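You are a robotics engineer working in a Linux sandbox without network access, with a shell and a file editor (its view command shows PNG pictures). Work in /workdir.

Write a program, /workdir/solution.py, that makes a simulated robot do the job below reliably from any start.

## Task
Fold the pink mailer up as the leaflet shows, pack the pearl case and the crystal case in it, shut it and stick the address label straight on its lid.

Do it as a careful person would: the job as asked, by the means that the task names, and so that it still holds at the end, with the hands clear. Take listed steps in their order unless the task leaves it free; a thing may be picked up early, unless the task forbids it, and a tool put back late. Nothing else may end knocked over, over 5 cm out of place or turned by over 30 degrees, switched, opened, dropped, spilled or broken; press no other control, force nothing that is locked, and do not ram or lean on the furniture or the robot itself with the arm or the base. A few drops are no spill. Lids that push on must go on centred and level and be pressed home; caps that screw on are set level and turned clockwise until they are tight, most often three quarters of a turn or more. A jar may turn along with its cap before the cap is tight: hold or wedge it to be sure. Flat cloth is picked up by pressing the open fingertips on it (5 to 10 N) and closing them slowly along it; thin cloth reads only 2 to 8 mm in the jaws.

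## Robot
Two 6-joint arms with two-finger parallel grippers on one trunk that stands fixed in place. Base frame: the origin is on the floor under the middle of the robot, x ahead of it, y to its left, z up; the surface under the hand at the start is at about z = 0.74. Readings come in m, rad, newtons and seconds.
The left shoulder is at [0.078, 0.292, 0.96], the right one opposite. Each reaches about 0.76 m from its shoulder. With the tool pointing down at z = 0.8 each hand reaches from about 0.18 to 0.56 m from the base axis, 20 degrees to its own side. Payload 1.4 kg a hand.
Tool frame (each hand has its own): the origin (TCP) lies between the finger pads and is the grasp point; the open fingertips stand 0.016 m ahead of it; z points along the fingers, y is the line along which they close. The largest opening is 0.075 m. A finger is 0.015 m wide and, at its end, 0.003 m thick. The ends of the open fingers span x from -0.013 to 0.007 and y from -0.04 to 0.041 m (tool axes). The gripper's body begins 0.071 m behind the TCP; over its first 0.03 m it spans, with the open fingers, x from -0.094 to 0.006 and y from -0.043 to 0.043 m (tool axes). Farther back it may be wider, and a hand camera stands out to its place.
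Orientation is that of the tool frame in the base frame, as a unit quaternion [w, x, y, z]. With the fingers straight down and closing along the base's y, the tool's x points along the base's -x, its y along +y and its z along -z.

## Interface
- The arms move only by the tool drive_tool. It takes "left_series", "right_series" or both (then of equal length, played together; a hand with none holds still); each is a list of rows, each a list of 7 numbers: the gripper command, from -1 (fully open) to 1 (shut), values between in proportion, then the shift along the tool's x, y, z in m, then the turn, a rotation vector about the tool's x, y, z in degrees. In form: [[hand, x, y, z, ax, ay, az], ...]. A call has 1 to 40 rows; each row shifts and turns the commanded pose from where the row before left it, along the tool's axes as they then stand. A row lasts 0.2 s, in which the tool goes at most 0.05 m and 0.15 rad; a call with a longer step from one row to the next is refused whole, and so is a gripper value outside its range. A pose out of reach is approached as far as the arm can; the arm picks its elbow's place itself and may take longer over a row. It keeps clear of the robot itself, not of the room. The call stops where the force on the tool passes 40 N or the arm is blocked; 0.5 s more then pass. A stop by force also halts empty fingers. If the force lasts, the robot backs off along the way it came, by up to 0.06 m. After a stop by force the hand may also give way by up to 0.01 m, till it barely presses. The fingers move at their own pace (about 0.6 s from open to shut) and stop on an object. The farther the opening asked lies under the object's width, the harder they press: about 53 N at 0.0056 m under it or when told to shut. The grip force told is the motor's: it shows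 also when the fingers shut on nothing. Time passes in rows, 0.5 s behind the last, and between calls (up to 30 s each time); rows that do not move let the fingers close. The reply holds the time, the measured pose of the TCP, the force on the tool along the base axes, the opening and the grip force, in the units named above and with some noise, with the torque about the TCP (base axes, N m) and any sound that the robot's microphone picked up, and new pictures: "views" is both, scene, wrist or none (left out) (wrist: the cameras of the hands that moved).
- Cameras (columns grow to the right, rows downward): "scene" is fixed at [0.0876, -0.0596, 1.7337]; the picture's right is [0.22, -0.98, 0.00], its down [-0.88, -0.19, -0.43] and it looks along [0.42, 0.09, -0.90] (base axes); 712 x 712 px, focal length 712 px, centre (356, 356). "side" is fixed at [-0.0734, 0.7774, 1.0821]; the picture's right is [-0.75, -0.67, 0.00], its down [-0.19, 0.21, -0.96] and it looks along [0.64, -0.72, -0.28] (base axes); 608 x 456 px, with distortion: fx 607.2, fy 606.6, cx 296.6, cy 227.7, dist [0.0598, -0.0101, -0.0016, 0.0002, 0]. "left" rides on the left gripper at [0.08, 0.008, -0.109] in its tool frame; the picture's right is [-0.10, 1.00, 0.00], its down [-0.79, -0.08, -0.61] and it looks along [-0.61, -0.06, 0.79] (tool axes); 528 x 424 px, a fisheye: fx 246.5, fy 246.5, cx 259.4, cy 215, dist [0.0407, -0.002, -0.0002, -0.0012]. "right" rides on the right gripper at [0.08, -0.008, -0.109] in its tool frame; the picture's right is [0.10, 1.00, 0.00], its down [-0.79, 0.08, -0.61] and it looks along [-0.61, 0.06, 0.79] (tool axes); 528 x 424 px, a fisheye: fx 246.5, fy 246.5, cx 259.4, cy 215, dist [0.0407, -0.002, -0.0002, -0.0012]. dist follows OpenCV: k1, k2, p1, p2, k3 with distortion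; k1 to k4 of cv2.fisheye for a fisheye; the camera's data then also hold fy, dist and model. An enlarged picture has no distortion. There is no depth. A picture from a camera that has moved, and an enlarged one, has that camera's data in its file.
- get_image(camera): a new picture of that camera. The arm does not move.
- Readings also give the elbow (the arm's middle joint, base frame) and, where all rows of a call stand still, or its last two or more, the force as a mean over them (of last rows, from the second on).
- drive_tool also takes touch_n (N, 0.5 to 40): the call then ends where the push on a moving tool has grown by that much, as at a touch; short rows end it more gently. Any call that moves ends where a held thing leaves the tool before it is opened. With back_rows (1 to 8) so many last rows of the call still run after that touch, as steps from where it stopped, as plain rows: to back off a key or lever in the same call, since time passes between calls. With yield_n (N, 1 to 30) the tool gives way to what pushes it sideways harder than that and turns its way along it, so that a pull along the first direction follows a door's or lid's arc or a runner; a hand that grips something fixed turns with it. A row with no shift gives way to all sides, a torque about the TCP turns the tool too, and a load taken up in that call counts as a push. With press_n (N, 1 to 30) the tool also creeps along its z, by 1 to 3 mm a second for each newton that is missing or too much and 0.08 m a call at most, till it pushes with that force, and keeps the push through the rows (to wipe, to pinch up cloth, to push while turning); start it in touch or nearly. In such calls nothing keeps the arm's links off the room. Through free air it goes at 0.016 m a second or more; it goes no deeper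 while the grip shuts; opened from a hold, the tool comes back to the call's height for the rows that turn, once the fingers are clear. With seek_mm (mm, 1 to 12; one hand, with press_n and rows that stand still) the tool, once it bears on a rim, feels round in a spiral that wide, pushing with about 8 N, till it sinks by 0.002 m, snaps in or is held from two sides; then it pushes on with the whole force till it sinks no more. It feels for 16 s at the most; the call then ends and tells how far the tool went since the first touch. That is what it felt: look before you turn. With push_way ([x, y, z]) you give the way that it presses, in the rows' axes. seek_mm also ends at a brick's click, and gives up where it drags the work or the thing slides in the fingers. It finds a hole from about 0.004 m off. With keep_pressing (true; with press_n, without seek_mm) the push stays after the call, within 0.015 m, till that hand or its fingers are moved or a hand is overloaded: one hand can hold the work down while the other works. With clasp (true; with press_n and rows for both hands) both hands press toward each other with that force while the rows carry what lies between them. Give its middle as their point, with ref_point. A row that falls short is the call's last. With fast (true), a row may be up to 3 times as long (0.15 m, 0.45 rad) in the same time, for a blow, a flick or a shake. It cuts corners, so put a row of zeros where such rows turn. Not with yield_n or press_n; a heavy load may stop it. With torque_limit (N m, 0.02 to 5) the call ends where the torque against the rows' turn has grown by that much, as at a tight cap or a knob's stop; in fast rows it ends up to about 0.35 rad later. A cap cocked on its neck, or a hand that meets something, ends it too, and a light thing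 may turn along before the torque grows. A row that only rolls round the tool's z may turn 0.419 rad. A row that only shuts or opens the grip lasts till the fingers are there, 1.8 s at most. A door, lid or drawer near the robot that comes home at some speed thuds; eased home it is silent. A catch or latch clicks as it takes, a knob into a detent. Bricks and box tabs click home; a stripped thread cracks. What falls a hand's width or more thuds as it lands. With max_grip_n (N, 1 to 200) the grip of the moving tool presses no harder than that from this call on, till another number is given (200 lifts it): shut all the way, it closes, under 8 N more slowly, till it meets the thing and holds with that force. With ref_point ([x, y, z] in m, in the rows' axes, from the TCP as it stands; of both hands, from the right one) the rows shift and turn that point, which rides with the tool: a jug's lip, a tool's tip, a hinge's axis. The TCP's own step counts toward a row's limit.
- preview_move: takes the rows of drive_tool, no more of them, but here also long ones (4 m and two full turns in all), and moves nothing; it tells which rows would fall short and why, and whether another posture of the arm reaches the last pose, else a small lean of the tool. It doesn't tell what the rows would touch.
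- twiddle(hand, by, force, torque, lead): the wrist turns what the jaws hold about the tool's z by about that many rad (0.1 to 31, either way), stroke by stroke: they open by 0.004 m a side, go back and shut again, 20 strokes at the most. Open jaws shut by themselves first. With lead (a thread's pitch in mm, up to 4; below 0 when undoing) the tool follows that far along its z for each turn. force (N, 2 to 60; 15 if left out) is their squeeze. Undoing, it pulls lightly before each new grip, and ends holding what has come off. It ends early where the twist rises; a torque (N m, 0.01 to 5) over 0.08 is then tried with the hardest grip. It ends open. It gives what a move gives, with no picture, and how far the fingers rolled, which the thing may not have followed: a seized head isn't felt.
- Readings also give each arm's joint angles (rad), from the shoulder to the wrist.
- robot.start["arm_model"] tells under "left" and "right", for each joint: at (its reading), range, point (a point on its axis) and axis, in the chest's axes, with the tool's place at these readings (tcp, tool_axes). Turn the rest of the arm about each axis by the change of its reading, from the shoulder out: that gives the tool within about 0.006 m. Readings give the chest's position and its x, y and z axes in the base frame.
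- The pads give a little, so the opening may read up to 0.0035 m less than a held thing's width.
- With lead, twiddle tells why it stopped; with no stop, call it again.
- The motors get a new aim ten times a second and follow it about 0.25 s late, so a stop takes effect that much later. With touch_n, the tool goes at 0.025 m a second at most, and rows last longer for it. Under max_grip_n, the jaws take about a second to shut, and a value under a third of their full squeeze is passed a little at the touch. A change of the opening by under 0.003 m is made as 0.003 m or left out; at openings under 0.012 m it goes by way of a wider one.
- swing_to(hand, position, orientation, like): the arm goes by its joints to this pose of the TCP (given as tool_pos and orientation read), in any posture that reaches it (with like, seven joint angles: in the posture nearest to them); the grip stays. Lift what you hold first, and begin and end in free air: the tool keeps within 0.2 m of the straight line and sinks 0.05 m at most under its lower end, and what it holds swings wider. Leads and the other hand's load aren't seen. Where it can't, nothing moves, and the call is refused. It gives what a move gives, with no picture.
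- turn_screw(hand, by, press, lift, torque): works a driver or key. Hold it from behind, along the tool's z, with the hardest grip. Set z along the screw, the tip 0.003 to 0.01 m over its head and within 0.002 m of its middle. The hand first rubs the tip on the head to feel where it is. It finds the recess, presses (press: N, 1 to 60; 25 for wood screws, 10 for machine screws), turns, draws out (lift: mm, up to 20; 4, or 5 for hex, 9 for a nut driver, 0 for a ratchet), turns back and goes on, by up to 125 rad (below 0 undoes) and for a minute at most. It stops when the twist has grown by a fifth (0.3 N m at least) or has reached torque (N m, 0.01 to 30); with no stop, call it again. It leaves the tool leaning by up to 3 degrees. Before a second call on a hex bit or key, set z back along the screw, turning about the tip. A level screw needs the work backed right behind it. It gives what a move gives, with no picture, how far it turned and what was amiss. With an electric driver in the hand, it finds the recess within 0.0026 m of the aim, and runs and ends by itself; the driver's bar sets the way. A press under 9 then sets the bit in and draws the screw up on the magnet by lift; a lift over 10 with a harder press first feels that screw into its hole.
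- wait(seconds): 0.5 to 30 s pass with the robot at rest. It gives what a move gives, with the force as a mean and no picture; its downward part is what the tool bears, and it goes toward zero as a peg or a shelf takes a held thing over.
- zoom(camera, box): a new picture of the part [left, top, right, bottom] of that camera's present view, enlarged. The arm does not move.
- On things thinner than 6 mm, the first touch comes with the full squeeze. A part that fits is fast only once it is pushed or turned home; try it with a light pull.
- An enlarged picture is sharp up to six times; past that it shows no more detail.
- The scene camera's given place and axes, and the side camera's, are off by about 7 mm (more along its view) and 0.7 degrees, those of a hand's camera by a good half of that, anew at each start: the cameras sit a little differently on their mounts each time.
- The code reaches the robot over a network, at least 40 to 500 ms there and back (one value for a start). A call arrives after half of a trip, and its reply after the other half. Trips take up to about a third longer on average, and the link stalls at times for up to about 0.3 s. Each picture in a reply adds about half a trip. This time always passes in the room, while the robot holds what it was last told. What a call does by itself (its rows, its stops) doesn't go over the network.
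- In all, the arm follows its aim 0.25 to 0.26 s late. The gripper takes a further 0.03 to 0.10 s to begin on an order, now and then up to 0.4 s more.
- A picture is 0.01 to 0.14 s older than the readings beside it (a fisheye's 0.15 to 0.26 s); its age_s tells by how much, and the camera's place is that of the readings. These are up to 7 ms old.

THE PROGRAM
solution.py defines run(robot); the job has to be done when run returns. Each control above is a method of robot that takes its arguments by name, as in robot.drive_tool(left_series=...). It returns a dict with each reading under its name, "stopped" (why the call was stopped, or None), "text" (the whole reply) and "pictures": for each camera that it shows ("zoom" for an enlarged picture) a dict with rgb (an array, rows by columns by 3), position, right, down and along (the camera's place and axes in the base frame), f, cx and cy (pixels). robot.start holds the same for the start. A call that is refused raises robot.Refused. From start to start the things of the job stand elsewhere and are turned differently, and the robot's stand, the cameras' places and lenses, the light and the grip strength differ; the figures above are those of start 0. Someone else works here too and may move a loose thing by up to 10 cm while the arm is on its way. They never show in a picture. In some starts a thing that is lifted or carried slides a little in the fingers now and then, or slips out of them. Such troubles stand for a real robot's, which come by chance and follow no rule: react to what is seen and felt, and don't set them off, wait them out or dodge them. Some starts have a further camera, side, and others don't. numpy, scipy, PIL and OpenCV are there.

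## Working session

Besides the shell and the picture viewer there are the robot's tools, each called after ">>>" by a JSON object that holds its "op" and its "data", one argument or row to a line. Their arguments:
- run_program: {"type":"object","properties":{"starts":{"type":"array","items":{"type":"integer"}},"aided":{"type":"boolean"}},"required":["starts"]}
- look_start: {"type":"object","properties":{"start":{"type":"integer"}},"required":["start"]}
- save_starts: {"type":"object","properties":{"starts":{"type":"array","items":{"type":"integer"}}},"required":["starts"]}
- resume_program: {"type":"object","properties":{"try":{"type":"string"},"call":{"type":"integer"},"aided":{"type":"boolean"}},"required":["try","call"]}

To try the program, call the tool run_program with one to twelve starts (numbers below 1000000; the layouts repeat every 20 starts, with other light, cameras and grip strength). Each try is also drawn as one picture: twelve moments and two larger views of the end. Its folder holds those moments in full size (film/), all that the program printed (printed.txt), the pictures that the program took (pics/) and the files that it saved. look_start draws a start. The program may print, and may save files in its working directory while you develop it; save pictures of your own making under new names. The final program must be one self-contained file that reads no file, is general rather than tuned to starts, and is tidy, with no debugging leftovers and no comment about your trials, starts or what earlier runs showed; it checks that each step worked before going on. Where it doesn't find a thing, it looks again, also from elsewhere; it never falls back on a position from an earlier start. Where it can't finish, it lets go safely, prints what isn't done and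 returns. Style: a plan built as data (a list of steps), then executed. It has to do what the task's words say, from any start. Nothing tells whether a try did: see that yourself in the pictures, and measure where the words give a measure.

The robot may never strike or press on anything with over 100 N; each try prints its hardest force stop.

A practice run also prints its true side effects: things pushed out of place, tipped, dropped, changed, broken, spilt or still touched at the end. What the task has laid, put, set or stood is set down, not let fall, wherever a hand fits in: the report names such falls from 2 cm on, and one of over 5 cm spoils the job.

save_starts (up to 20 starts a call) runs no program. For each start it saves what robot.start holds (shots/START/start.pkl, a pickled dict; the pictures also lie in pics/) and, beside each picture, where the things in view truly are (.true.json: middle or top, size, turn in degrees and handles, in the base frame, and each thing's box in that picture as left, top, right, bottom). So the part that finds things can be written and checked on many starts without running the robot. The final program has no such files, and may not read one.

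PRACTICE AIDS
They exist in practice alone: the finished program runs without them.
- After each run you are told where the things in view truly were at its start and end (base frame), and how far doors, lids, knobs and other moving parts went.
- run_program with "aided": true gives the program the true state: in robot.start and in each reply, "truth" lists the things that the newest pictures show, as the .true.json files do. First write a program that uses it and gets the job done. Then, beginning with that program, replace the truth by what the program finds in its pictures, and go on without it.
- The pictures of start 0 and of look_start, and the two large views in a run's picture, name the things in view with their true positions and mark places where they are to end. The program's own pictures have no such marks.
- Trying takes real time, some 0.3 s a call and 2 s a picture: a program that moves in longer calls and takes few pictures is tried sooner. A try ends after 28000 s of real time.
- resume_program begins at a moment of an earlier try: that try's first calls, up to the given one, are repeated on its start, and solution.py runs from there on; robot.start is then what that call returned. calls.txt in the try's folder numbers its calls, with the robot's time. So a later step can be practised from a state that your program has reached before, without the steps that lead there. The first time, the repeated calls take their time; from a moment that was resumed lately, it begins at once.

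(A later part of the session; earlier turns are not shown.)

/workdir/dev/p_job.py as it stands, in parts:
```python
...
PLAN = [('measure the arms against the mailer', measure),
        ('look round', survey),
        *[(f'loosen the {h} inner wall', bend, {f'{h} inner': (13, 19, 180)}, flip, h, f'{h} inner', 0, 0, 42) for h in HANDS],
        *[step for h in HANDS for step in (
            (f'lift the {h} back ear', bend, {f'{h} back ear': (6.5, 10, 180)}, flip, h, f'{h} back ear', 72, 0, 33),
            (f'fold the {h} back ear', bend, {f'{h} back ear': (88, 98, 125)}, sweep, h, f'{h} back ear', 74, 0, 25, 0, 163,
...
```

```bash
cd /workdir/dev; cat fl.py; python3 fl.py 113 | cut -c1-170; cat x_flip.py x_f1.py
```

```text
import glob,re,sys
for f in sorted(sum([glob.glob('../runs/'+a+'*/log.txt') for a in sys.argv[1:]],[])):
    step=None; out=[]
    for l in open(f):
        m=re.search(r'=== step (\d+) (.*) cpu',l)
        if m:
            step=m[2]; key={'loosen the left':'li','loosen the right':'ri','lift the left':'lbe','lift the right':'rbe','lift the front':'f'}.get(' '.join(step.split()[:3])); mx=0
            if key: out.append('|'+key)
        elif step and key:
            m=re.search(r' '+key+r'=(\d+)',l)
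            if m and '    .' in l: mx=max(mx,int(m[1]))
            if m and '  look' in l and mx: out.append(f'{mx}>{m[1]}'); mx=0
            if 'TROUBLE' in l and 'stands' not in l: out.append('T('+l.split('TROUBLE')[1].strip()[:24]+')')
    print(f[8:19],' '.join(out))
113_start60 |li 45>17 |ri 45>20 |lbe T(a hand was stopped: stop) 6>5 44>17 |rbe 6>7 |f 4>4 38>16
113_start61 
113_start62 |li 46>17 |ri |lbe T(a pose lies out of the r) 35>7 |rbe 36>12 |f 4>4 9>9 46>23
113_start63 |li T(a hand was stopped: stop) 44>16 |ri 44>16 |lbe 6>4 45>18 |rbe 9>9 |f 5>4 42>17
113_start64 |li 43>19 |ri 44>21 |lbe 36>12 |rbe 6>6 43>18 |f 11>9 45>21
113_start65 |li 45>17 |ri 45>20 |lbe 6>5 43>9 |rbe 35>9 |f 2>2 14>14
113_start66 |li T(a hand was stopped: stop) T(a hand was stopped: stop) 44>16 |ri 44>17 |lbe T(a hand was stopped: stop) 22>3 44>16 |rbe 37>9 |f T(a hand was stopped: sto
113_start67 |li 44>18 |ri 44>17 |lbe 36>12 |rbe 36>15 |f 6>6 44>19
113_start68 
113_start69 |li 45>19 |ri 45>20 |lbe 5>3 43>15 |rbe 5>6 46>23 |f 6>6 43>21

Job.go=_go
def trial(job, hand, name, along, body, grip, press, chunks, beyond=2.5, inset0=14, tilt=-2):
    hinge, out, length = crease(name, along)
    squeezed = 0.03; res=[]; b0=tpose('mailer')
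    def axes(angle): return turn(np.cross(out, UP), angle) @ pointing(body)
    def heel(height, force=0, rows=1):
        return aim(hinge + out * (length + beyond) + (height - 1.6) * UP, axes(tilt), length + beyond+inset0, out, rows=rows)._replace(push=push(-force * UP))
    def toe(angle, force, opened=0, height=0, rows=1):
        span = inset * np.cos(np.radians(angle)) + np.sqrt(length ** 2 - (inset * np.sin(np.radians(angle))) ** 2) - angle / 30
        one = aim(spot + height * UP, axes(angle), span + opened, -out, -force * UP, rows)
        return one if opened else one._replace(gap=squeezed)
    def note():
        o,a=placed(job.poses['mailer']); p,R=job.rig.where(hand); r=np.degrees(rotvec(a.T@R@pointing(body).T)); F=a.T@job.rig.force(hand)
        res.append(f"r{r@np.cross(out,UP):.0f} g{job.rig.gap(hand)*1000:.1f} b{(a.T@((tpose('mailer')-b0)*[1000,1000,0]))@out:.0f} F{F@out:.0f},{F[2]:.0f} a{tang(0)[name]:.0f}+{tang(0).get(name.replace('inner','top'),0):.0f}")
    inset, spot = 10, hinge - 14 * out
    yield approach(hand, heel(60))
    yield go(hand, heel(4), rest=2, settle=True, max_grip_n=200)
    yield go(hand, heel(0, rows=2), heel(0, press), rest=1); note()
    yield go(hand, Aim(gap=squeezed), rest=6, max_grip_n=grip); note()
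    inset += if_small(1000 * job.rig.gap(hand) - length - inset, 18)
    spot = hinge + out * (if_small((1000 * job.fingertip(hand) - hinge) @ out - (length - inset) / 2, 9) - inset)
    for ch in chunks:
        yield go(hand, *[toe(a, np.interp(a,[12,28],[press,min(press,12)])) for a in ch], rest=1); note()
        if PICS: job.rig.see(hand, job.rig.where(hand)[0]+np.array([[0,.045,0],[0,-.045,0]])@job.rig.where(hand)[1].T,25)
        if job.rig.gap(hand)<0.04: break
    yield go(hand, toe(ch[-1]/2, 0.6*press), swing=0.08)
    yield go(hand, toe(ch[-1]/2, 0, 10, 3, 3), toe(ch[-1]/2, 0, 10, 60), max_grip_n=200)
    log(f'G {grip} P {press} |',' | '.join(res))
def exper(job):
    hand,name,along,body=ARGS
    for tr in TRIALS:
        job.make_room(flip(job,hand,name,along,body,32))
        hinge, out, length = crease(name, along)
        job.perform(trial(job,hand,name,along,body,*tr))
        if tang(0)[name]>1:
            job.perform([go(hand,aim(hinge+out*(length-10)+50*UP,pointing(body),length+3,out),aim(hinge+out*(length-10),pointing(body),length+3,out,-3*UP),rest=3),go(hand,aim(hinge+out*(length-10)+30*UP,pointing(body),length+3,out))])
        job.busy.clear(); job.look()
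def log_look(*a): pass
def log_glance(*a): pass
ARGS=('left','left inner',0,0); CH=[(-1.5,0,2,5,8,11),(14,17),(20,23),(26,29),(32,35),(38,42)]; PICS=1
TRIALS=[(9,16,CH),(9,16,CH)]
PLAN[2]=('x',exper)
```

```bash
cd /workdir/dev; W=130 ./seg 113_start63 258 360 | grep -v "gL\|look"; echo; W=130 ./seg 113_start62 278 368 | grep -v "gL\|look"
```

```text
[259] === step 8 lift the front wall cpu 53
[264] . l L -70,-77,5 e -0,-0,0 F -0.5,-0.5,0.1 g64  | box -1,1,1 0 t0 
[265] . l L -71,-79,-2 e -1,-2,-3 F 0.3,-2.0,17.7 g63  | box -1,1,1 0 t0 
[266] . l L -71,-79,-2 e -1,-1,-3 F 2.3,-1.4,20.1 g58  | box -1,-1,1 0 t0 
[267] . l L -70,-68,9 e 0,4,-9 F -0.4,0.6,10.0 g32  | box -0,-3,1 0 t0 f=5
[269] . l L -69,-73,6 e 1,4,-5 F -0.4,2.9,3.3 g29  | box -1,-4,1 0 t0 
[270] . l L -71,-83,71 e -1,-1,-1 F 0.2,0.4,-0.3 g67  | box -1,-3,1 1 t0 
[275] TROUBLE the front stands at 4 degrees
[285] . l L -70,-77,5 e 0,0,0 F 0.7,0.4,-1.1 g64  | box -1,1,1 1 t0 
[286] . l L -71,-79,-1 e -1,-2,-2 F 0.9,-2.5,15.8 g64  | box -1,1,1 -0 t0 
[287] . l L -71,-77,-1 e -1,-0,-2 F 1.9,-0.9,14.6 g56  | box -1,1,1 -0 t0 
[288] . l L -69,-67,8 e 1,5,-9 F -0.1,-0.7,7.4 g31  | box -1,-0,1 1 t0 
[290] . l L -68,-72,6 e 2,4,-4 F 0.2,1.6,5.5 g32  | box -1,-0,1 1 t0 
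[291] . l L -73,-81,72 e -3,-0,0 F 0.6,0.4,0.0 g66  | box -0,1,1 1 t0 
[296] TROUBLE the front stands at 6 degrees
[306] . l L -69,-77,4 e 1,0,-1 F 0.1,0.3,-1.2 g64  | box -1,0,1 0 t0 
[307] . l L -70,-78,-2 e -0,-1,-3 F 1.1,-2.5,14.8 g63  | box -1,0,1 0 t0 
[308] . l L -71,-78,-2 e -1,-1,-3 F 1.2,-1.8,17.5 g57  | box -1,-1,1 0 t0 
[309] . l L -70,-69,8 e -0,2,-10 F -0.4,-1.6,10.3 g29  | box -0,-4,2 0 t0 
[311] . l L -69,-74,5 e 1,2,-5 F 0.8,1.8,8.4 g30  | box -0,-4,2 0 t0 
[312] . l L -71,-78,71 e -1,3,-0 F 0.7,-1.0,-0.3 g67  | box -3,1,1 0 t0 
[317] TROUBLE the front stands at 3 degrees
[327] . l L -69,-76,5 e 1,1,-1 F 0.1,-0.5,-0.8 g64  | box -1,1,1 0 t0 
[328] . l L -70,-78,-2 e 0,-1,-3 F 2.3,-2.0,17.7 g64  | box -1,1,1 0 t0 
[329] . l L -70,-76,-2 e 0,1,-3 F 1.3,-2.1,16.6 g59  | box -1,0,1 0 t0 
[330] . l L -68,-67,8 e 2,3,-9 F 0.1,0.2,10.0 g32  | box -0,1,1 0 t0 
[332] . l L -68,-70,5 e 2,4,-5 F 0.8,3.6,9.1 g29  | box -0,0,1 0 t0 
[333] . l L -67,-79,70 e 3,1,-2 F 0.1,0.4,-0.7 g69  | box -1,1,1 0 t0 
[338] TROUBLE the front stands at 5 degrees
[348] . l L -70,-77,5 e 0,0,-0 F 0.3,-0.3,-0.2 g64  | box -1,0,1 0 t0 
[349] . l L -69,-79,-2 e 1,-1,-3 F 2.3,2.1,20.2 g64  | box -1,0,1 0 t0 
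[350] . l L -71,-79,-2 e -1,-2,-3 F 1.3,-0.9,18.8 g55  | box -1,-1,1 0 t0 
[351] . l L -71,-73,13 e -1,0,-4 F 0.9,2.0,18.6 g51  | box -1,0,1 0 t0 f=42
[353] . l L -70,-79,8 e -0,-1,-2 F 1.7,1.8,12.1 g51  | box -1,0,1 0 t0 f=25
[354] . l L -69,-83,69 e 1,-1,-2 F -0.6,0.2,-1.0 g64  | box -1,0,1 0 t0 f=18
[359] === step 9 raise the front wall cpu 60

[278] === step 8 lift the front wall cpu 75
[283] . l L -70,-77,5 e 0,0,-0 F -0.7,-0.6,-0.3 g63  | box 1,1,1 0 t0 
[284] . l L -71,-78,-1 e -1,-1,-2 F 2.0,2.8,18.2 g63  | box 1,1,1 0 t0 
[285] . l L -72,-79,-1 e -2,-1,-2 F 1.5,0.3,18.0 g57  | box 1,-1,1 0 t0 
[286] . l L -70,-67,10 e -0,6,-8 F 0.4,1.4,12.3 g29  | box 1,-3,1 0 t0 
[288] . l L -71,-71,6 e -1,6,-4 F 1.7,4.0,7.0 g30  | box 1,-3,1 0 t0 
[289] . l L -71,-84,73 e -1,-2,2 F 0.1,0.6,-1.2 g67  | box 1,-2,1 0 t0 
[294] TROUBLE the front stands at 1 degrees
[298] room [  0.309  -0.069 -87.901] -> [  0.33  -0.06 -90.  ] rating 14
[298] drag mailer 4 of 4 [('left', array([0.3 , 0.06, 0.74]), array([-1.,  0.,  0.])), ('right', array([ 0.45, -0.13,  0.74]), arr
[315] . l L -70,-77,4 e 0,-0,-1 F 0.8,0.6,-0.7 g64  | box 1,1,1 0 t0 
[316] . l L -70,-77,-1 e -0,-0,-2 F 1.1,0.9,17.3 g64  | box 1,1,1 0 t0 
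[317] . l L -71,-77,-1 e -1,0,-2 F 1.4,-0.9,19.3 g58  | box 1,-0,1 0 t0 
[318] . l L -69,-66,10 e 1,5,-8 F 1.8,2.7,14.1 g32  | box 1,-2,1 0 t0 f=4
[320] . l L -70,-70,6 e -0,6,-4 F -0.3,1.7,9.1 g29  | box 1,-3,1 0 t0 
[321] . l L -70,-79,72 e 0,1,-0 F -0.2,-0.3,-0.4 g68  | box 1,-2,1 0 t0 
[326] TROUBLE the front stands at 4 degrees
[336] . l L -70,-77,4 e 0,0,-1 F 1.1,0.4,-0.4 g64  | box 2,0,1 0 t0 
[337] . l L -70,-78,-1 e -0,-1,-2 F 0.5,1.1,19.0 g64  | box 2,0,1 0 t0 
[338] . l L -70,-78,-1 e -0,-1,-2 F 1.2,-1.5,20.2 g58  | box 1,-0,1 0 t0 
[339] . l L -70,-67,11 e 0,4,-6 F 0.6,1.6,16.2 g38  | box 2,-1,1 0 t0 f=9
[341] . l L -70,-70,6 e 0,6,-4 F 0.8,2.7,9.9 g31  | box 1,-1,1 0 t0 
[342] . l L -72,-79,71 e -2,2,-1 F 0.9,-0.6,0.0 g67  | box 1,-1,1 0 t0 
[347] TROUBLE the front stands at 9 degrees
[357] . l L -69,-77,6 e 1,0,1 F 0.2,-0.0,0.0 g63  | box 1,1,1 0 t0 
[358] . l L -69,-78,-1 e 1,-1,-2 F 1.8,1.6,18.8 g63  | box 1,1,1 0 t0 
[359] . l L -70,-77,-1 e -0,0,-2 F 0.3,-0.8,18.3 g57  | box 1,-0,1 0 t0 
[360] . l L -71,-71,15 e -1,-0,-2 F 0.1,1.0,15.9 g50  | box 1,1,1 0 t0 f=46
[362] . l L -70,-77,10 e 0,-2,0 F 1.9,2.1,9.3 g50  | box 1,1,1 0 t0 f=29
[363] . l L -70,-79,72 e -0,1,0 F 1.3,0.7,0.2 g66  | box 1,1,1 0 t0 f=23
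[368] === step 9 raise the front wall cpu 85
```

```bash
cd /workdir/dev; cat > x_f1.py <<'EOF'
ARGS=('left','front',-70,-90); PICS=1
CH=[(-1.5,0,2),(5,8),(11,14),(17,20),(23,26),(29,32)]
TRIALS=[(10,13,CH,2.5,7)]*3
PLAN[8]=('x',exper)
EOF
./bld -r 113_start63 8 -s 9 x_flip.py x_f1.py
```

```text
resume: try 113_start63 call 259
built 158569
```

>>> {"op": "resume_program", "data": {
  "try": "113_start63",
  "call": 259,
  "aided": true
}}

```text
start 63: the program ran to its end; ended at 602 s after 77 calls; force stops 1, the hardest at 40 N; side effects: none; picture: runs/114_start63/film.png
truly, at the start (base frame, m): pink mailer middle [0.367, 0.02, 0.741], turned 134.0 degrees; pearl case middle [0.463, 0.297, 0.748], turned 81.0 degrees; pink mailer inside top [0.364, 0.017, 0.742], turned 134.0 degrees; crystal case middle [0.331, 0.356, 0.748], turned 149.0 degrees; address label middle [0.522, -0.228, 0.815], turned -98.0 degrees; pink mailer right front ear middle [0.345, 0.154, 0.741], turned to -0.0 degrees (shut 90.0, open 0.0); pink mailer right inner wall middle [0.242, 0.148, 0.741], turned to 0.0 degrees (shut 90.0, open 0.0); pink mailer right wall top middle [0.263, 0.127, 0.741], turned to 0.0 degrees (shut 90.0, open 0.0); pink mailer right outer wall middle [0.284, 0.105, 0.741], turned to -0.0 degrees (shut 90.0, open 0.0); pink mailer front wall middle [0.424, 0.075, 0.741], turned to 0.0 degrees (shut 90.0, open 0.0); pink mailer right back ear middle [0.233, 0.046, 0.741], turned to 0.0 degrees (shut 90.0, open 0.0); pink mailer back wall middle [0.31, -0.036, 0.741], turned to -0.0 degrees (shut 90.0, open 0.0); pink mailer left lid wing middle [0.324, -0.164, 0.741], turned to 0.0 degrees (shut 90.0, open 0.0); pink mailer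 right lid wing middle [0.182, -0.018, 0.741], turned to 0.0 degrees (shut 90.0, open 0.0); pink mailer tuck flap middle [0.2, -0.142, 0.741], turned to -0.0 degrees (shut 90.0, open 0.0); pink mailer left front ear middle [0.501, -0.006, 0.741], turned to -0.0 degrees (shut 90.0, open 0.0)
truly, at the end (base frame, m): pink mailer middle [0.33, 0.007, 0.741], turned -95.0 degrees; pearl case middle [0.463, 0.297, 0.748], turned 81.0 degrees; pink mailer inside top [0.334, 0.007, 0.743], turned -95.0 degrees; crystal case middle [0.331, 0.356, 0.748], turned 149.0 degrees; address label middle [0.522, -0.228, 0.815], turned -98.0 degrees; pink mailer left inner wall middle [0.346, 0.184, 0.751], turned to 19.0 degrees (shut 90.0, open 0.0); pink mailer right inner wall middle [0.314, -0.17, 0.75], turned to 18.6 degrees (shut 90.0, open 0.0); pink mailer left wall top middle [0.344, 0.156, 0.742], turned to 0.3 degrees (shut 90.0, open 0.0); pink mailer right back ear middle [0.4, -0.088, 0.764], turned to 91.4 degrees (shut 90.0, open 0.0); label feeder middle [0.564, -0.234, 0.777], turned -98.0 degrees; pink mailer left outer wall middle [0.341, 0.126, 0.742], turned to 0.4 degrees (shut 90.0, open 0.0); pink mailer right wall top middle [0.317, -0.142, 0.742], turned to 0.2 degrees (shut 90.0, open 0.0); pink mailer left front ear middle [0.263, 0.126, 0.745], turned to 0.1 degrees (shut 90.0, open 0.0); pink mailer right outer wall middle [0.319, -0.112, 0.741], turned to 0.1 degrees (shut 90.0, open 0.0); pink mailer right lid wing middle [0.479, -0.109, 0.741], turned to 0.6 degrees (shut 90.0, open 0.0); pink mailer left back ear middle [0.416, 0.089, 0.764], turned to 91.4 degrees (shut 90.0, open 0.0)
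truly, parts that move: pink mailer right front ear turns from 90 (shut) to 0 (open) degrees: -0 at the start, -0 to 0.1 on the way, 0.1 at the end; pink mailer right inner wall turns from 90 (shut) to 0 (open) degrees: 0 at the start, -0.1 to 44.5 on the way, 18.6 at the end; pink mailer right wall top turns from 90 (shut) to 0 (open) degrees: 0 at the start, -2.1 to 0.6 on the way, 0.2 at the end; pink mailer right outer wall turns from 90 (shut) to 0 (open) degrees: -0 at the start, -0.2 to 0.2 on the way, 0.1 at the end; pink mailer front wall turns from 90 (shut) to 0 (open) degrees: 0 at the start, 0 to 35.9 on the way, 9.3 at the end; pink mailer right back ear turns from 90 (shut) to 0 (open) degrees: 0 at the start, 0 to 154.4 on the way, 91.4 at the end; pink mailer back wall turns from 90 (shut) to 0 (open) degrees: -0 at the start, -0.6 to 0.1 on the way, -0.6 at the end; pink mailer left lid wing turns from 90 (shut) to 0 (open) degrees: 0 at the start, 0 to 0.7 on the way, 0.1 at the end
```

```bash
cd /workdir/dev; grep -h " G \|TROUBLE\|Trace" /workdir/runs/114_start63/log.txt | cut -c1-400; ls /workdir/runs/114_start63/pics | tail -45 | tr '\n' ' '
```

```text
[275] G 10 P 13 | r-2 g63.4 b0 F3,18 a0+0 | r-2 g59.6 b1 F1,20 a0+0 | r2 g59.4 b1 F1,17 a4+4 | r7 g42.8 b2 F-1,14 a0+0 | r13 g31.0 b4 F-1,13 a0+0
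[300] G 10 P 13 | r-2 g62.8 b0 F3,18 a0+0 | r-2 g55.3 b1 F1,17 a0+0 | r1 g55.1 b1 F-0,17 a4+4 | r7 g54.9 b1 F-0,16 a10+10 | r13 g54.7 b1 F-0,17 a16+16 | r19 g54.4 b1 F0,14 a22+22 | r25 g34.4 b4 F-1,7 a5+5
[329] G 10 P 13 | r-2 g62.8 b0 F2,20 a6+6 | r-2 g57.2 b2 F2,21 a6+6 | r1 g57.1 b2 F1,18 a10+10 | r8 g56.9 b2 F1,19 a17+17 | r14 g50.9 b1 F-1,19 a18+18 | r20 g50.6 b1 F0,18 a24+24 | r26 g50.6 b1 F1,15 a30+30 | r32 g50.6 b1 F1,13 a36+36
318_zoom.png 319_zoom.json 319_zoom.png 321_left.json 321_left.png 330_zoom.json 330_zoom.png 332_zoom.json 332_zoom.png 334_zoom.json 334_zoom.png 336_zoom.json 336_zoom.png 338_zoom.json 338_zoom.png 344_left.json 344_left.png 345_right.json 345_right.png 346_zoom.json 346_zoom.png 347_zoom.json 347_zoom.png 350_left.json 350_left.png 358_zoom.json 358_zoom.png 360_zoom.json 360_zoom.png 362_zoom.json 362_zoom.png 364_zoom.json 364_zoom.png 366_zoom.json 366_zoom.png 368_zoom.json 368_zoom.png 375_left.json 375_left.png 376_right.json 376_right.png 377_zoom.json 377_zoom.png 378_zoom.json 378_zoom.png 
```

```bash
cd /workdir/dev; for s in 60 62 63 64 65 66 67 69; do grep -h "calibration" /workdir/runs/113_start$s/log.txt | cut -c1-260 | sed 's/array//g; s/  */ /g'; done; W=150 ./seg 113_start66 66 76;  W=150 ./seg 113_start66 92 140 | grep -v "look\|step"
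```

```text
[46] calibration [ 0.4448 0.0315 -81.4336] [0.4 1.4 1. 1.1 1.1 1.2 0.9 0.7 1.2 1.9 2.6 1.6 1.4 0.8] [5, 5] [([-0. , -0.1, -0.3, 1.4, -0.5, 1.5]), ([ 0.3, -0. , 0.3, -2.6, -0.5, -1.7])]
[50] calibration [ 0.2764 -0.1471 -157.9735] [0.5 0.7 0.6 1.4 0.7 1.2 1.5 1. 0.8 1.2 1.9 1.4 1.5 0.9] [5, 5] [([ 0.2, -0.3, 0. , 0.4, -1.2, -0.9]), ([-0.2, -0.2, 0.3, 0.6, 0.4, -1.4])]
[48] calibration [ 0.3659 0.0183 134.056 ] [0.3 0.9 0.7 3.2 1.3 1.3 0.8 0.8 0.9 1.4 1.9 0.5 1.4 1.2] [6, 5] [([ 0.3, -0.3, -0. , -1.7, -1.8, 4.2]), ([ 0.2, 0. , 0.1, 5.8, -0.7, -1.4])]
[93] calibration [ 0.3382 0.0613 183.8627] [1.4 1.3 1.7 1.8 0.6 1.1 1. 2. 2.2 1.8 1.7 0.8] [6, 6] [([-0. , -0.1, -0.4, -4.2, -1. , -1.8]), ([-0.5, -0.2, -0.3, -3.3, 1.4, -0.5])]
[50] calibration [ 0.307 0.01 -110.789] [0.6 1. 1.2 1.9 1.5 1.4 1.1 0.5 0.6 1. 2.7 1. 0.7 1.1] [5, 6] [([ 0.1, -0.5, 0.3, 0.4, -0.7, 2.4]), ([ 0.1, -0.4, -0.2, 1.3, 1.2, 3.2])]
[48] calibration [ 0.3165 -0.0959 -1.5875] [0.7 0.9 1.7 2.6 1.9 2.1 0.8 0.5 0.3 2.2 0.7 1.7 1.6 0.9] [6, 6] [([-0.4, 0. , -0.3, -0.5, 0.8, -1.3]), ([ 0.4, -0.1, 0.2, 1.7, -1.6, -1.7])]
[50] calibration [ 0.2503 -0.1158 -114.158 ] [1. 2.8 1.2 5. 7.4 2.8 4.2 0.7 0.8 2. 2. 1.9 1.4 0.8] [5, 5] [([ 0. , -0.5, 0.7, 0.2, -0.6, 3.2]), ([-1. , 0.1, -0.6, 0.7, 2.6, 1.3])]
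[93] calibration [ 0.2494 -0.1162 -113.9962] [0.4 0.9 1.1 1.7 0.9 0.5 0.7 0.4 0.5 2. 2.7 1.8 1.6 0.8] [5, 5] [([ 0.1, -0.4, -0.4, 0.3, -0.4, -0.3]), ([-0.7, 0.2, -0.5, 0.8, 2.6, 1.3])]
[44] calibration [ 0.2742 0.035 -87.9385] [0.3 1.4 1.9 2.2 1.9 1.1 0.4 0.4 0.8 2.6 1.9 1. 0.6 0.8] [5, 5] [([ 0.1, -0.2, 0.2, 0.6, -1.3, -1.9]), ([ 0.2, -0.2, 0.1, 0.2, -0.3, -1.1])]
[71] look 316,-96,-2 d-0,0,-0 e-1,-1,0.4 q0.87 
[71] === step 2 loosen the left inner wall cpu 9
[71] room [ 0.316 -0.096 -1.589] -> [  0.32  -0.02 -90.  ] rating 14
[71] drag mailer 16 of 20 [('left', array([ 0.31, -0.03,  0.74]), array([-1.,  0.,  0.])), ('right', array([ 0.38, -0.13,  0.74]), array([-1.,  0.,  0
[75] !! ['stopped in row 24 (right hand): the force on the tool passed its limit at 40 N (the readings are from after the stop); the commanded pose is
[75] TROUBLE a hand was stopped: stopped in row 24 (right hand): the force on the tool passed its limit at 40 N (the readings are from after the stop)
[99] room [  0.319  -0.051 -46.279] -> [  0.32  -0.02 -90.  ] rating 14
[99] drag mailer 11 of 11 [('left', array([0.31, 0.05, 0.74]), array([-1.,  0.,  0.])), ('right', array([ 0.41, -0.12,  0.74]), array([-1.,  0.,  0.])
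[112] gL -0.3,-0.2,0.0 q0.78
[115] . l L -176,-1,5 e 0,-1,-0 F 0.4,0.4,-0.3 g62  | box -1,0,1 -0 t0 
[116] . l L -178,-0,-2 e -1,-0,-3 F 1.7,1.4,17.3 g62  | box -1,0,1 -0 t0 
[117] . l L -178,-1,-2 e -2,-1,-3 F -0.3,2.3,18.2 g54  | box -2,0,1 -0 t0 
[118] . l L -170,-1,17 e 0,-1,-3 F 0.7,0.4,15.7 g48  | box -1,0,1 -0 t0 li=44
[120] . l L -177,-0,10 e -1,-0,-1 F 1.5,2.7,10.2 g48  | box -1,0,1 -0 t0 li=26
[121] . l L -182,0,72 e -1,0,-1 F 0.4,1.2,-1.5 g64  | box -0,1,1 -0 t0 li=17
[128] gR -0.9,0.1,0.0 q0.85
[130] . r R 176,-1,5 e 0,-1,0 F -0.9,-0.5,0.3 g62  | box -1,1,1 -0 t0 
[131] . r R 179,1,-1 e 2,1,-2 F -1.9,2.2,20.9 g62  | box -1,1,1 -0 t0 
[132] . r R 179,1,-1 e 3,1,-2 F -1.4,1.7,18.7 g57  | box 1,1,1 -0 t0 
[133] . r R 171,1,17 e 1,1,-2 F -3.1,0.4,17.8 g49  | box -1,1,1 -0 t0 ri=44
[135] . r R 178,1,11 e 2,1,-1 F -2.5,2.5,12.9 g49  | box 0,1,1 -0 t0 ri=25 rt=-2
[136] . r R 184,2,72 e 3,2,-1 F 0.5,-1.0,-0.4 g66  | box -1,1,1 -0 t0 ri=17
```

```bash
cd /workdir/dev; cat x_lock.py; W=175 ./seg 113_start66 380 462 | grep -v "^\[[0-9]*\] *g[LR]"
```

```text
_both=both
def both(job,tag=''):
    A=tang(0); s='left' if STEP[0]==13 else 'right'
    if STEP[0] not in (13,14) or A.get(s+' outer',0)<80: return _both(job,tag)
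    o,a=placed(job.poses['mailer']); m=_P[0].T['mailer']; f=lambda v,n=0:','.join(f'{x:.{n}f}' for x in v)
    p,R=job.rig.where(s)
    log('   .',f"{f(a.T@(p-o)*1000,1)} e {f(a.T@(p-job.rig.aim[s].tip)*1000,1)} r {f(np.degrees(a.T@rotvec(R@job.rig.aim[s].axes.T)),1)} F {f(a.T@job.rig.force(s))} g{job.rig.gap(s)*1000:.1f}/{job.rig.reading[s+'_grasp_force']:.0f} box {f(a.T@(np.array(m['centre'])-o)*1000,1)} {wrap(m['yaw']-job.poses['mailer'][2]):.1f}",
        f"o {A[s+' outer']:.1f} t {A[s+' top']:.1f} i {A[s+' inner']:.1f} sum {A[s+' top']+A[s+' inner']:.1f} ears {A[s+' front ear']:.1f} {A[s+' back ear']:.1f} f {A['front']:.1f} b {A['back']:.1f}")
[383] . r L -42,-51,24 e -2,-2,-1 F -2.3,-1.3,6.9 g2 | R 89,64,31 e -0,-0,-0 F 0.9,1.3,-0.1 g26  | box 0,1,1 -0 t0 
[384] . r L -42,-51,24 e -2,-2,-1 F -0.7,-0.9,6.0 g2 | R 89,64,32 e -0,-0,0 F -0.9,-1.0,0.1 g2  | box 0,1,1 -0 t0 
[385] . r L -42,-51,24 e -2,-2,-1 F -0.8,-1.2,6.4 g2 | R 89,29,24 e 0,-2,-2 F -1.1,1.1,1.3 g2  | box 1,0,1 -0 t0 b=90
[386] . r L -42,-51,24 e -2,-2,-1 F -0.6,0.0,4.9 g2 | R 90,28,23 e 0,-3,-3 F 0.9,-2.9,8.7 g2  | box 1,0,1 -1 t0 
[387] . l L -42,-53,95 e 0,-1,0 F 0.3,-0.1,-0.3 g24 | R 90,29,23 e 0,-2,-3 F 0.6,-1.4,6.4 g2 apart 28 | box 1,0,1 -1 t0 f=86
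[389] . r R 101,31,23 e 2,-2,-4 F -0.7,1.1,4.5 g2  | box 1,-1,1 -1 t0 rbe=62
[392] look 375,-40,-91 d-2,-3,-1 e-1,-1,0.3 q0.80 b=91 rfe=101/96 rbe=63
[395] . l R 98,35,23 e 2,-2,-4 F -0.4,0.5,5.1 g2 | L -210,12,8 e -0,-0,1 F 0.3,-0.2,1.2 g0  | box -1,1,2 -0 t0 
[396] . -100.4,13.8,56.2 e 0.3,1.8,3.9 r 0.3,-0.2,0.1 F -1,-1,1 g71.5/1 box -1.4,2.1,1.0 -0.3 o 89.8 t 7.7 i 36.8 sum 44.5 ears 96.2 92.0 f 85.7 b 90.3
[397] . -79.6,16.7,54.1 e 2.0,4.7,7.7 r 1.2,-1.0,0.5 F -1,1,4 g43.9/1 box -1.4,2.1,1.0 -0.3 o 90.5 t 21.1 i 55.5 sum 76.6 ears 96.2 92.2 f 85.7 b 90.3
[398] . -76.4,18.3,37.1 e 2.7,6.3,7.1 r 1.1,-1.1,0.3 F 0,0,1 g34.0/0 box -1.4,2.1,1.0 -0.3 o 90.5 t 58.6 i 67.5 sum 126.1 ears 96.2 92.2 f 85.7 b 90.3
[399] . -79.0,16.8,32.6 e 2.7,4.8,5.5 r 0.9,-0.9,0.2 F -1,-1,2 g23.2/1 box -0.4,1.2,1.0 -0.3 o 89.2 t 67.5 i 82.1 sum 149.6 ears 93.6 92.2 f 85.7 b 90.3
[400] . -82.5,16.3,18.8 e 6.5,4.3,4.8 r 0.7,-1.8,0.3 F 0,1,1 g15.4/1 box -0.4,1.2,1.0 0.7 o 89.1 t 70.8 i 99.0 sum 169.8 ears 89.5 89.4 f 85.7 b 90.3
[401] . -86.1,16.6,18.4 e 2.9,4.6,4.4 r 0.9,-1.1,0.3 F 1,0,0 g7.4/27 box -0.4,1.2,1.0 0.7 o 89.9 t 70.6 i 109.6 sum 180.2 ears 89.5 89.5 f 85.7 b 90.3
[403] . -83.5,14.7,18.6 e 3.8,2.7,2.6 r 0.4,-0.7,0.2 F 0,-0,0 g14.5/0 box -0.4,1.2,1.0 0.7 o 89.5 t 66.7 i 106.8 sum 173.5 ears 89.5 89.5 f 85.7 b 90.3
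[404] . -83.5,12.6,46.8 e -1.5,-0.8,0.1 r -0.2,-0.0,0.8 F 0,1,-1 g29.9/1 box -1.4,0.1,2.0 0.7 o 89.0 t 55.6 i 100.7 sum 156.3 ears 89.4 89.4 f 85.7 b 90.3
[405] . -80.0,14.4,52.2 e 0.9,1.0,1.3 r 0.0,-0.4,0.1 F 1,1,-0 g51.1/0 box -2.5,3.1,1.0 -1.3 o 86.2 t 55.0 i 87.3 sum 142.3 ears 88.9 89.3 f 85.7 b 90.3
[406] . -78.3,13.8,50.1 e -0.7,-1.2,-0.6 r -0.5,-0.1,0.3 F -0,-0,5 g51.3/1 box -3.5,4.1,1.0 -2.3 o 86.9 t 60.0 i 86.2 sum 146.2 ears 89.0 89.3 f 85.7 b 90.3
[407] . -77.9,13.1,44.9 e 2.6,-0.6,-1.5 r -0.2,-1.0,-0.4 F -0,-0,3 g58.4/1 box -3.5,4.1,1.0 -2.3 o 88.4 t 64.4 i 95.9 sum 160.3 ears 89.3 89.4 f 85.7 b 90.3
[408] . -81.5,13.1,42.9 e 4.3,-0.2,-2.7 r -0.5,-2.0,0.5 F -1,-0,4 g58.4/1 box -3.5,4.1,1.0 -2.3 o 89.7 t 71.9 i 106.1 sum 178.0 ears 89.5 89.5 f 85.7 b 90.3
[409] . -82.2,11.7,40.0 e 3.6,-1.6,-4.6 r -0.5,-1.5,0.6 F 2,-1,13 g58.7/3 box -3.5,4.1,1.0 -2.3 o 89.7 t 72.1 i 106.1 sum 178.2 ears 89.5 89.5 f 85.7 b 90.3
[410] . -83.1,11.7,40.0 e 2.6,-1.6,-4.7 r -0.4,-1.0,0.2 F 1,-1,12 g58.7/2 box -4.4,2.1,1.0 -3.3 o 89.7 t 72.1 i 106.1 sum 178.2 ears 89.5 89.5 f 85.7 b 90.3
[411] . -83.8,11.3,38.6 e 2.0,-2.0,-6.1 r -0.1,-0.8,0.0 F 4,-2,17 g58.9/3 box -4.4,2.1,1.0 -3.3 o 89.7 t 72.1 i 106.0 sum 178.1 ears 89.5 89.5 f 85.7 b 90.3
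[412] . -83.8,11.3,38.6 e 2.0,-2.0,-6.1 r -0.1,-0.8,0.0 F 3,-2,18 g58.9/3 box -4.4,2.1,1.0 -3.3 o 89.7 t 72.1 i 106.0 sum 178.1 ears 89.5 89.5 f 85.7 b 90.3
[413] . -86.1,9.5,36.4 e -0.3,-3.8,-8.3 r -0.7,-0.4,0.1 F 3,-3,22 g58.9/4 box -4.4,2.1,1.0 -3.3 o 89.7 t 72.1 i 106.0 sum 178.1 ears 89.5 89.5 f 85.7 b 90.3
[414] . -86.1,9.5,36.4 e -0.3,-3.8,-8.3 r -0.7,-0.4,0.1 F 4,-3,22 g58.9/4 box -4.4,2.1,1.0 -3.3 o 89.7 t 72.1 i 106.0 sum 178.1 ears 89.5 89.5 f 85.7 b 90.3
[415] . -79.2,13.9,46.8 e 0.0,-1.5,-1.6 r -0.2,0.1,-0.5 F 1,1,3 g54.5/0 box -4.4,2.1,1.0 -3.3 o 89.3 t 68.5 i 86.0 sum 154.5 ears 89.4 89.5 f 85.7 b 90.3
[416] . -79.2,13.8,46.7 e -0.0,-1.5,-1.7 r -0.2,-0.0,-0.3 F 1,-1,2 g54.5/0 box -4.4,1.1,1.0 -3.3 o 87.9 t 68.4 i 86.1 sum 154.5 ears 89.2 89.3 f 85.7 b 90.3
[417] . -84.4,17.0,46.9 e -0.4,5.0,4.9 r 1.5,0.3,0.1 F -0,0,4 g13.1/2 box -3.4,-0.9,1.0 -3.3 o 90.5 t 61.0 i 98.6 sum 159.6 ears 90.6 91.0 f 85.7 b 90.3
[418] . -84.4,15.7,17.7 e 2.8,3.7,3.7 r 0.6,-1.2,0.1 F 0,1,1 g15.4/0 box -3.4,-0.9,1.0 -2.3 o 89.3 t 65.4 i 105.2 sum 170.6 ears 89.5 89.4 f 85.7 b 90.3
[419] . -87.0,15.1,17.4 e 0.2,3.1,3.4 r 0.7,0.0,-0.4 F 1,-0,3 g7.4/28 box -2.4,-0.9,1.0 -2.3 o 90.0 t 69.1 i 111.0 sum 180.1 ears 89.5 89.5 f 85.7 b 90.3
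[421] . -87.3,14.3,17.8 e 2.7,2.3,1.8 r 0.3,-0.5,-0.5 F 1,1,0 g14.5/0 box -2.4,-1.9,2.0 -2.3 o 89.6 t 66.5 i 108.1 sum 174.6 ears 89.5 89.5 f 85.7 b 90.3
[422] . -84.4,14.2,47.6 e 0.4,0.8,0.9 r 0.1,-0.2,0.3 F -1,0,0 g30.1/1 box -3.4,-0.9,3.0 -2.3 o 88.0 t 55.6 i 98.5 sum 154.1 ears 89.2 89.3 f 85.7 b 90.3
[423] . -81.1,14.5,53.0 e 2.5,1.1,2.1 r 0.2,-0.5,-0.1 F -0,-0,-1 g48.3/0 box -3.4,0.1,2.0 -3.3 o 86.2 t 53.7 i 88.5 sum 142.2 ears 88.9 89.2 f 85.7 b 90.3
[424] . -79.2,13.2,49.9 e 1.2,-1.8,-0.8 r -0.6,-0.4,-0.1 F -0,-1,6 g48.3/0 box -4.4,1.1,1.0 -3.3 o 86.9 t 58.9 i 88.0 sum 146.9 ears 89.0 89.3 f 85.7 b 90.3
[425] . -78.3,13.5,45.5 e 5.0,-0.2,-1.0 r -0.4,-1.5,-0.5 F 1,-0,3 g58.7/1 box -4.4,2.1,1.0 -4.3 o 88.0 t 61.3 i 94.0 sum 155.3 ears 89.2 89.3 f 85.7 b 90.3
[426] . -81.8,13.4,42.8 e 6.8,0.1,-2.8 r -0.4,-2.1,0.2 F 1,1,4 g58.7/1 box -4.4,2.1,1.0 -4.3 o 89.5 t 70.4 i 103.9 sum 174.3 ears 89.4 89.4 f 85.7 b 90.3
[427] . -82.9,11.8,40.0 e 5.7,-1.5,-4.6 r -0.5,-1.7,0.1 F 3,-0,12 g58.9/3 box -4.4,2.1,1.0 -4.3 o 89.4 t 73.6 i 101.0 sum 174.6 ears 89.4 89.4 f 85.7 b 90.3
[428] . -83.0,12.0,40.0 e 5.6,-1.3,-4.6 r -0.4,-1.8,0.3 F 3,-1,12 g58.9/2 box -4.5,3.1,1.0 -4.3 o 89.4 t 73.6 i 101.0 sum 174.6 ears 89.4 89.4 f 85.7 b 90.3
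[429] . -84.0,11.0,37.7 e 4.6,-2.3,-7.0 r -0.3,-1.8,0.3 F 3,-2,20 g59.1/4 box -4.4,2.1,1.0 -4.3 o 89.4 t 73.6 i 101.0 sum 174.6 ears 89.4 89.4 f 85.7 b 90.3
[430] . -84.0,11.0,37.7 e 4.6,-2.3,-7.0 r -0.3,-1.8,0.3 F 3,-1,19 g59.1/4 box -4.4,2.1,1.0 -4.3 o 89.4 t 73.6 i 101.0 sum 174.6 ears 89.4 89.4 f 85.7 b 90.3
[431] . -85.5,9.7,36.3 e 3.1,-3.6,-8.3 r -0.5,-1.6,0.5 F 4,-4,24 g59.1/4 box -4.4,2.1,1.0 -4.3 o 89.4 t 73.6 i 101.0 sum 174.6 ears 89.4 89.4 f 85.7 b 90.3
[432] . -85.5,9.7,36.3 e 3.1,-3.6,-8.3 r -0.5,-1.6,0.5 F 5,-2,24 g59.1/4 box -4.4,2.1,1.0 -4.3 o 89.4 t 73.6 i 101.0 sum 174.6 ears 89.4 89.4 f 85.7 b 90.3
[433] . -79.4,15.4,47.3 e 2.6,0.1,-1.1 r 0.0,-0.6,-0.5 F 1,1,4 g53.1/1 box -4.4,2.1,1.0 -4.3 o 87.6 t 68.2 i 83.5 sum 151.7 ears 89.1 89.3 f 85.7 b 90.3
[434] . -79.4,15.5,47.5 e 2.6,0.2,-0.9 r 0.1,-0.5,-0.4 F 0,-0,4 g52.9/1 box -4.4,2.1,1.0 -4.3 o 87.6 t 68.0 i 83.5 sum 151.5 ears 89.1 89.3 f 85.7 b 90.3
[435] . -86.6,17.5,46.4 e 0.2,5.5,4.4 r 1.5,0.4,0.3 F 1,1,3 g13.8/1 box -4.4,2.1,1.0 -4.3 o 90.0 t 59.3 i 100.2 sum 159.5 ears 90.2 90.0 f 85.7 b 90.3
[436] . -86.2,15.5,17.2 e 3.8,3.5,3.2 r 0.8,-1.2,0.2 F 0,-0,1 g15.0/1 box -4.4,2.1,1.0 -4.3 o 89.4 t 66.1 i 105.4 sum 171.5 ears 89.5 89.4 f 85.7 b 90.3
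[437] . -88.6,14.1,16.9 e 1.4,2.1,2.9 r 0.4,0.3,-0.8 F 0,-0,6 g7.4/33 box -3.4,1.1,1.0 -3.3 o 90.0 t 68.6 i 111.5 sum 180.1 ears 89.5 89.5 f 85.7 b 90.3
[439] . -86.2,13.9,17.7 e 1.9,1.9,1.7 r 0.4,-0.6,-0.2 F 0,-1,-1 g14.5/1 box -3.4,1.1,1.0 -3.3 o 89.5 t 66.2 i 106.7 sum 172.9 ears 89.5 89.5 f 85.7 b 90.3
[440] . -83.8,13.7,46.8 e -0.9,0.3,0.0 r -0.1,-0.1,0.6 F 0,-0,-1 g30.1/1 box -3.4,1.1,3.0 -3.3 o 89.0 t 56.4 i 97.2 sum 153.6 ears 89.3 89.4 f 85.7 b 90.3
[441] . -82.1,14.8,50.6 e -0.3,1.4,-0.3 r 0.2,0.3,0.7 F 0,1,0 g48.3/0 box -4.5,4.1,2.0 -5.3 o 87.3 t 57.9 i 90.9 sum 148.8 ears 89.2 89.6 f 85.7 b 90.3
[442] . -81.0,13.3,48.0 e -2.5,-1.8,-2.7 r -0.7,0.3,0.5 F 1,1,3 g48.3/0 box -4.5,4.1,1.0 -5.3 o 87.8 t 61.1 i 93.1 sum 154.2 ears 89.2 89.3 f 85.7 b 90.3
[443] . -81.5,11.8,44.0 e -0.0,-1.9,-2.4 r -0.7,-0.5,-0.0 F -1,-1,3 g57.5/0 box -4.5,3.1,1.0 -4.3 o 88.8 t 70.5 i 95.2 sum 165.7 ears 89.3 89.4 f 85.7 b 90.3
[444] . -81.3,13.8,43.0 e 5.4,0.5,-2.6 r 0.1,-2.2,0.6 F 1,-0,3 g57.5/0 box -4.5,5.1,1.0 -5.3 o 89.4 t 73.9 i 100.3 sum 174.2 ears 89.4 89.4 f 85.7 b 90.3
[445] . -82.6,12.5,40.1 e 4.1,-0.8,-4.5 r -0.5,-1.8,0.6 F 1,-0,13 g58.0/2 box -4.5,4.1,1.0 -5.3 o 89.4 t 73.9 i 100.3 sum 174.2 ears 89.4 89.4 f 85.7 b 90.3
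[446] . -82.8,12.6,40.0 e 3.9,-0.7,-4.6 r -0.4,-1.8,0.7 F 1,0,13 g58.0/2 box -4.5,5.1,1.0 -5.3 o 89.4 t 73.9 i 100.3 sum 174.2 ears 89.4 89.4 f 85.7 b 90.3
[447] . -83.8,12.3,38.0 e 3.0,-1.0,-6.6 r -0.0,-1.3,0.9 F 2,-2,20 g58.2/4 box -4.5,5.1,1.0 -5.3 o 89.4 t 73.9 i 100.3 sum 174.2 ears 89.4 89.4 f 85.7 b 90.3
[448] . -84.6,11.6,37.8 e 2.2,-1.7,-6.8 r -0.1,-1.3,0.9 F 2,-1,19 g58.2/4 box -4.5,5.1,1.0 -5.3 o 89.4 t 73.9 i 100.3 sum 174.2 ears 89.4 89.4 f 85.7 b 90.3
[449] . -85.6,10.4,36.7 e 1.2,-2.9,-8.0 r -0.3,-1.3,0.9 F 2,-1,22 g58.2/5 box -4.5,5.1,1.0 -5.3 o 89.4 t 73.9 i 100.3 sum 174.2 ears 89.4 89.4 f 85.7 b 90.3
[450] . -85.6,10.4,36.7 e 1.2,-2.9,-8.0 r -0.3,-1.3,0.9 F 2,-1,22 g58.2/5 box -4.5,5.1,1.0 -5.3 o 89.4 t 73.9 i 100.3 sum 174.2 ears 89.4 89.4 f 85.7 b 90.3
[451] . -79.6,15.8,47.2 e 0.6,0.5,-1.3 r -0.3,-0.0,-0.2 F 2,1,3 g55.2/1 box -4.5,5.1,1.0 -5.3 o 87.5 t 67.8 i 83.0 sum 150.8 ears 89.1 89.3 f 85.7 b 90.3
[452] . -79.2,15.5,46.8 e 0.9,0.2,-1.7 r -0.3,-0.1,-0.2 F 1,0,4 g55.2/1 box -4.5,4.1,1.0 -5.3 o 87.5 t 67.7 i 82.9 sum 150.6 ears 89.1 89.3 f 85.7 b 90.3
[453] . -85.1,17.3,46.6 e -0.1,5.3,4.6 r 1.5,0.5,-0.1 F -1,0,4 g13.1/2 box -3.4,2.1,1.0 -4.3 o 90.4 t 60.1 i 99.8 sum 159.9 ears 90.2 90.0 f 85.7 b 90.3
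[454] . l R 99,30,23 e 0,-4,-3 F -0.9,-0.5,5.2 g2 | L -91,13,101 e 0,1,0 F 0.9,0.4,-0.3 g44  | box -3,2,2 -3 t0 lbe=90 lfe=87 li=66 lo=52 lt=43 rbe=58
[455] TROUBLE the left wall has not clicked home
[458] look 375,-38,-94 d0,3,-4 e-2,-1,-0.3 q0.77 b=90 lbe=94/89 lo=53 lt=35 li=72 rfe=101/96
[459] . r R 102,30,23 e 3,-3,-3 F 0.5,-0.1,5.3 g2  | box 1,0,2 -2 t0 rbe=61
[462] look 373,-39,-96 d-2,-2,-2 e-2,-0,-0.1 q0.77 b=90 rfe=102/96 rbe=63
```

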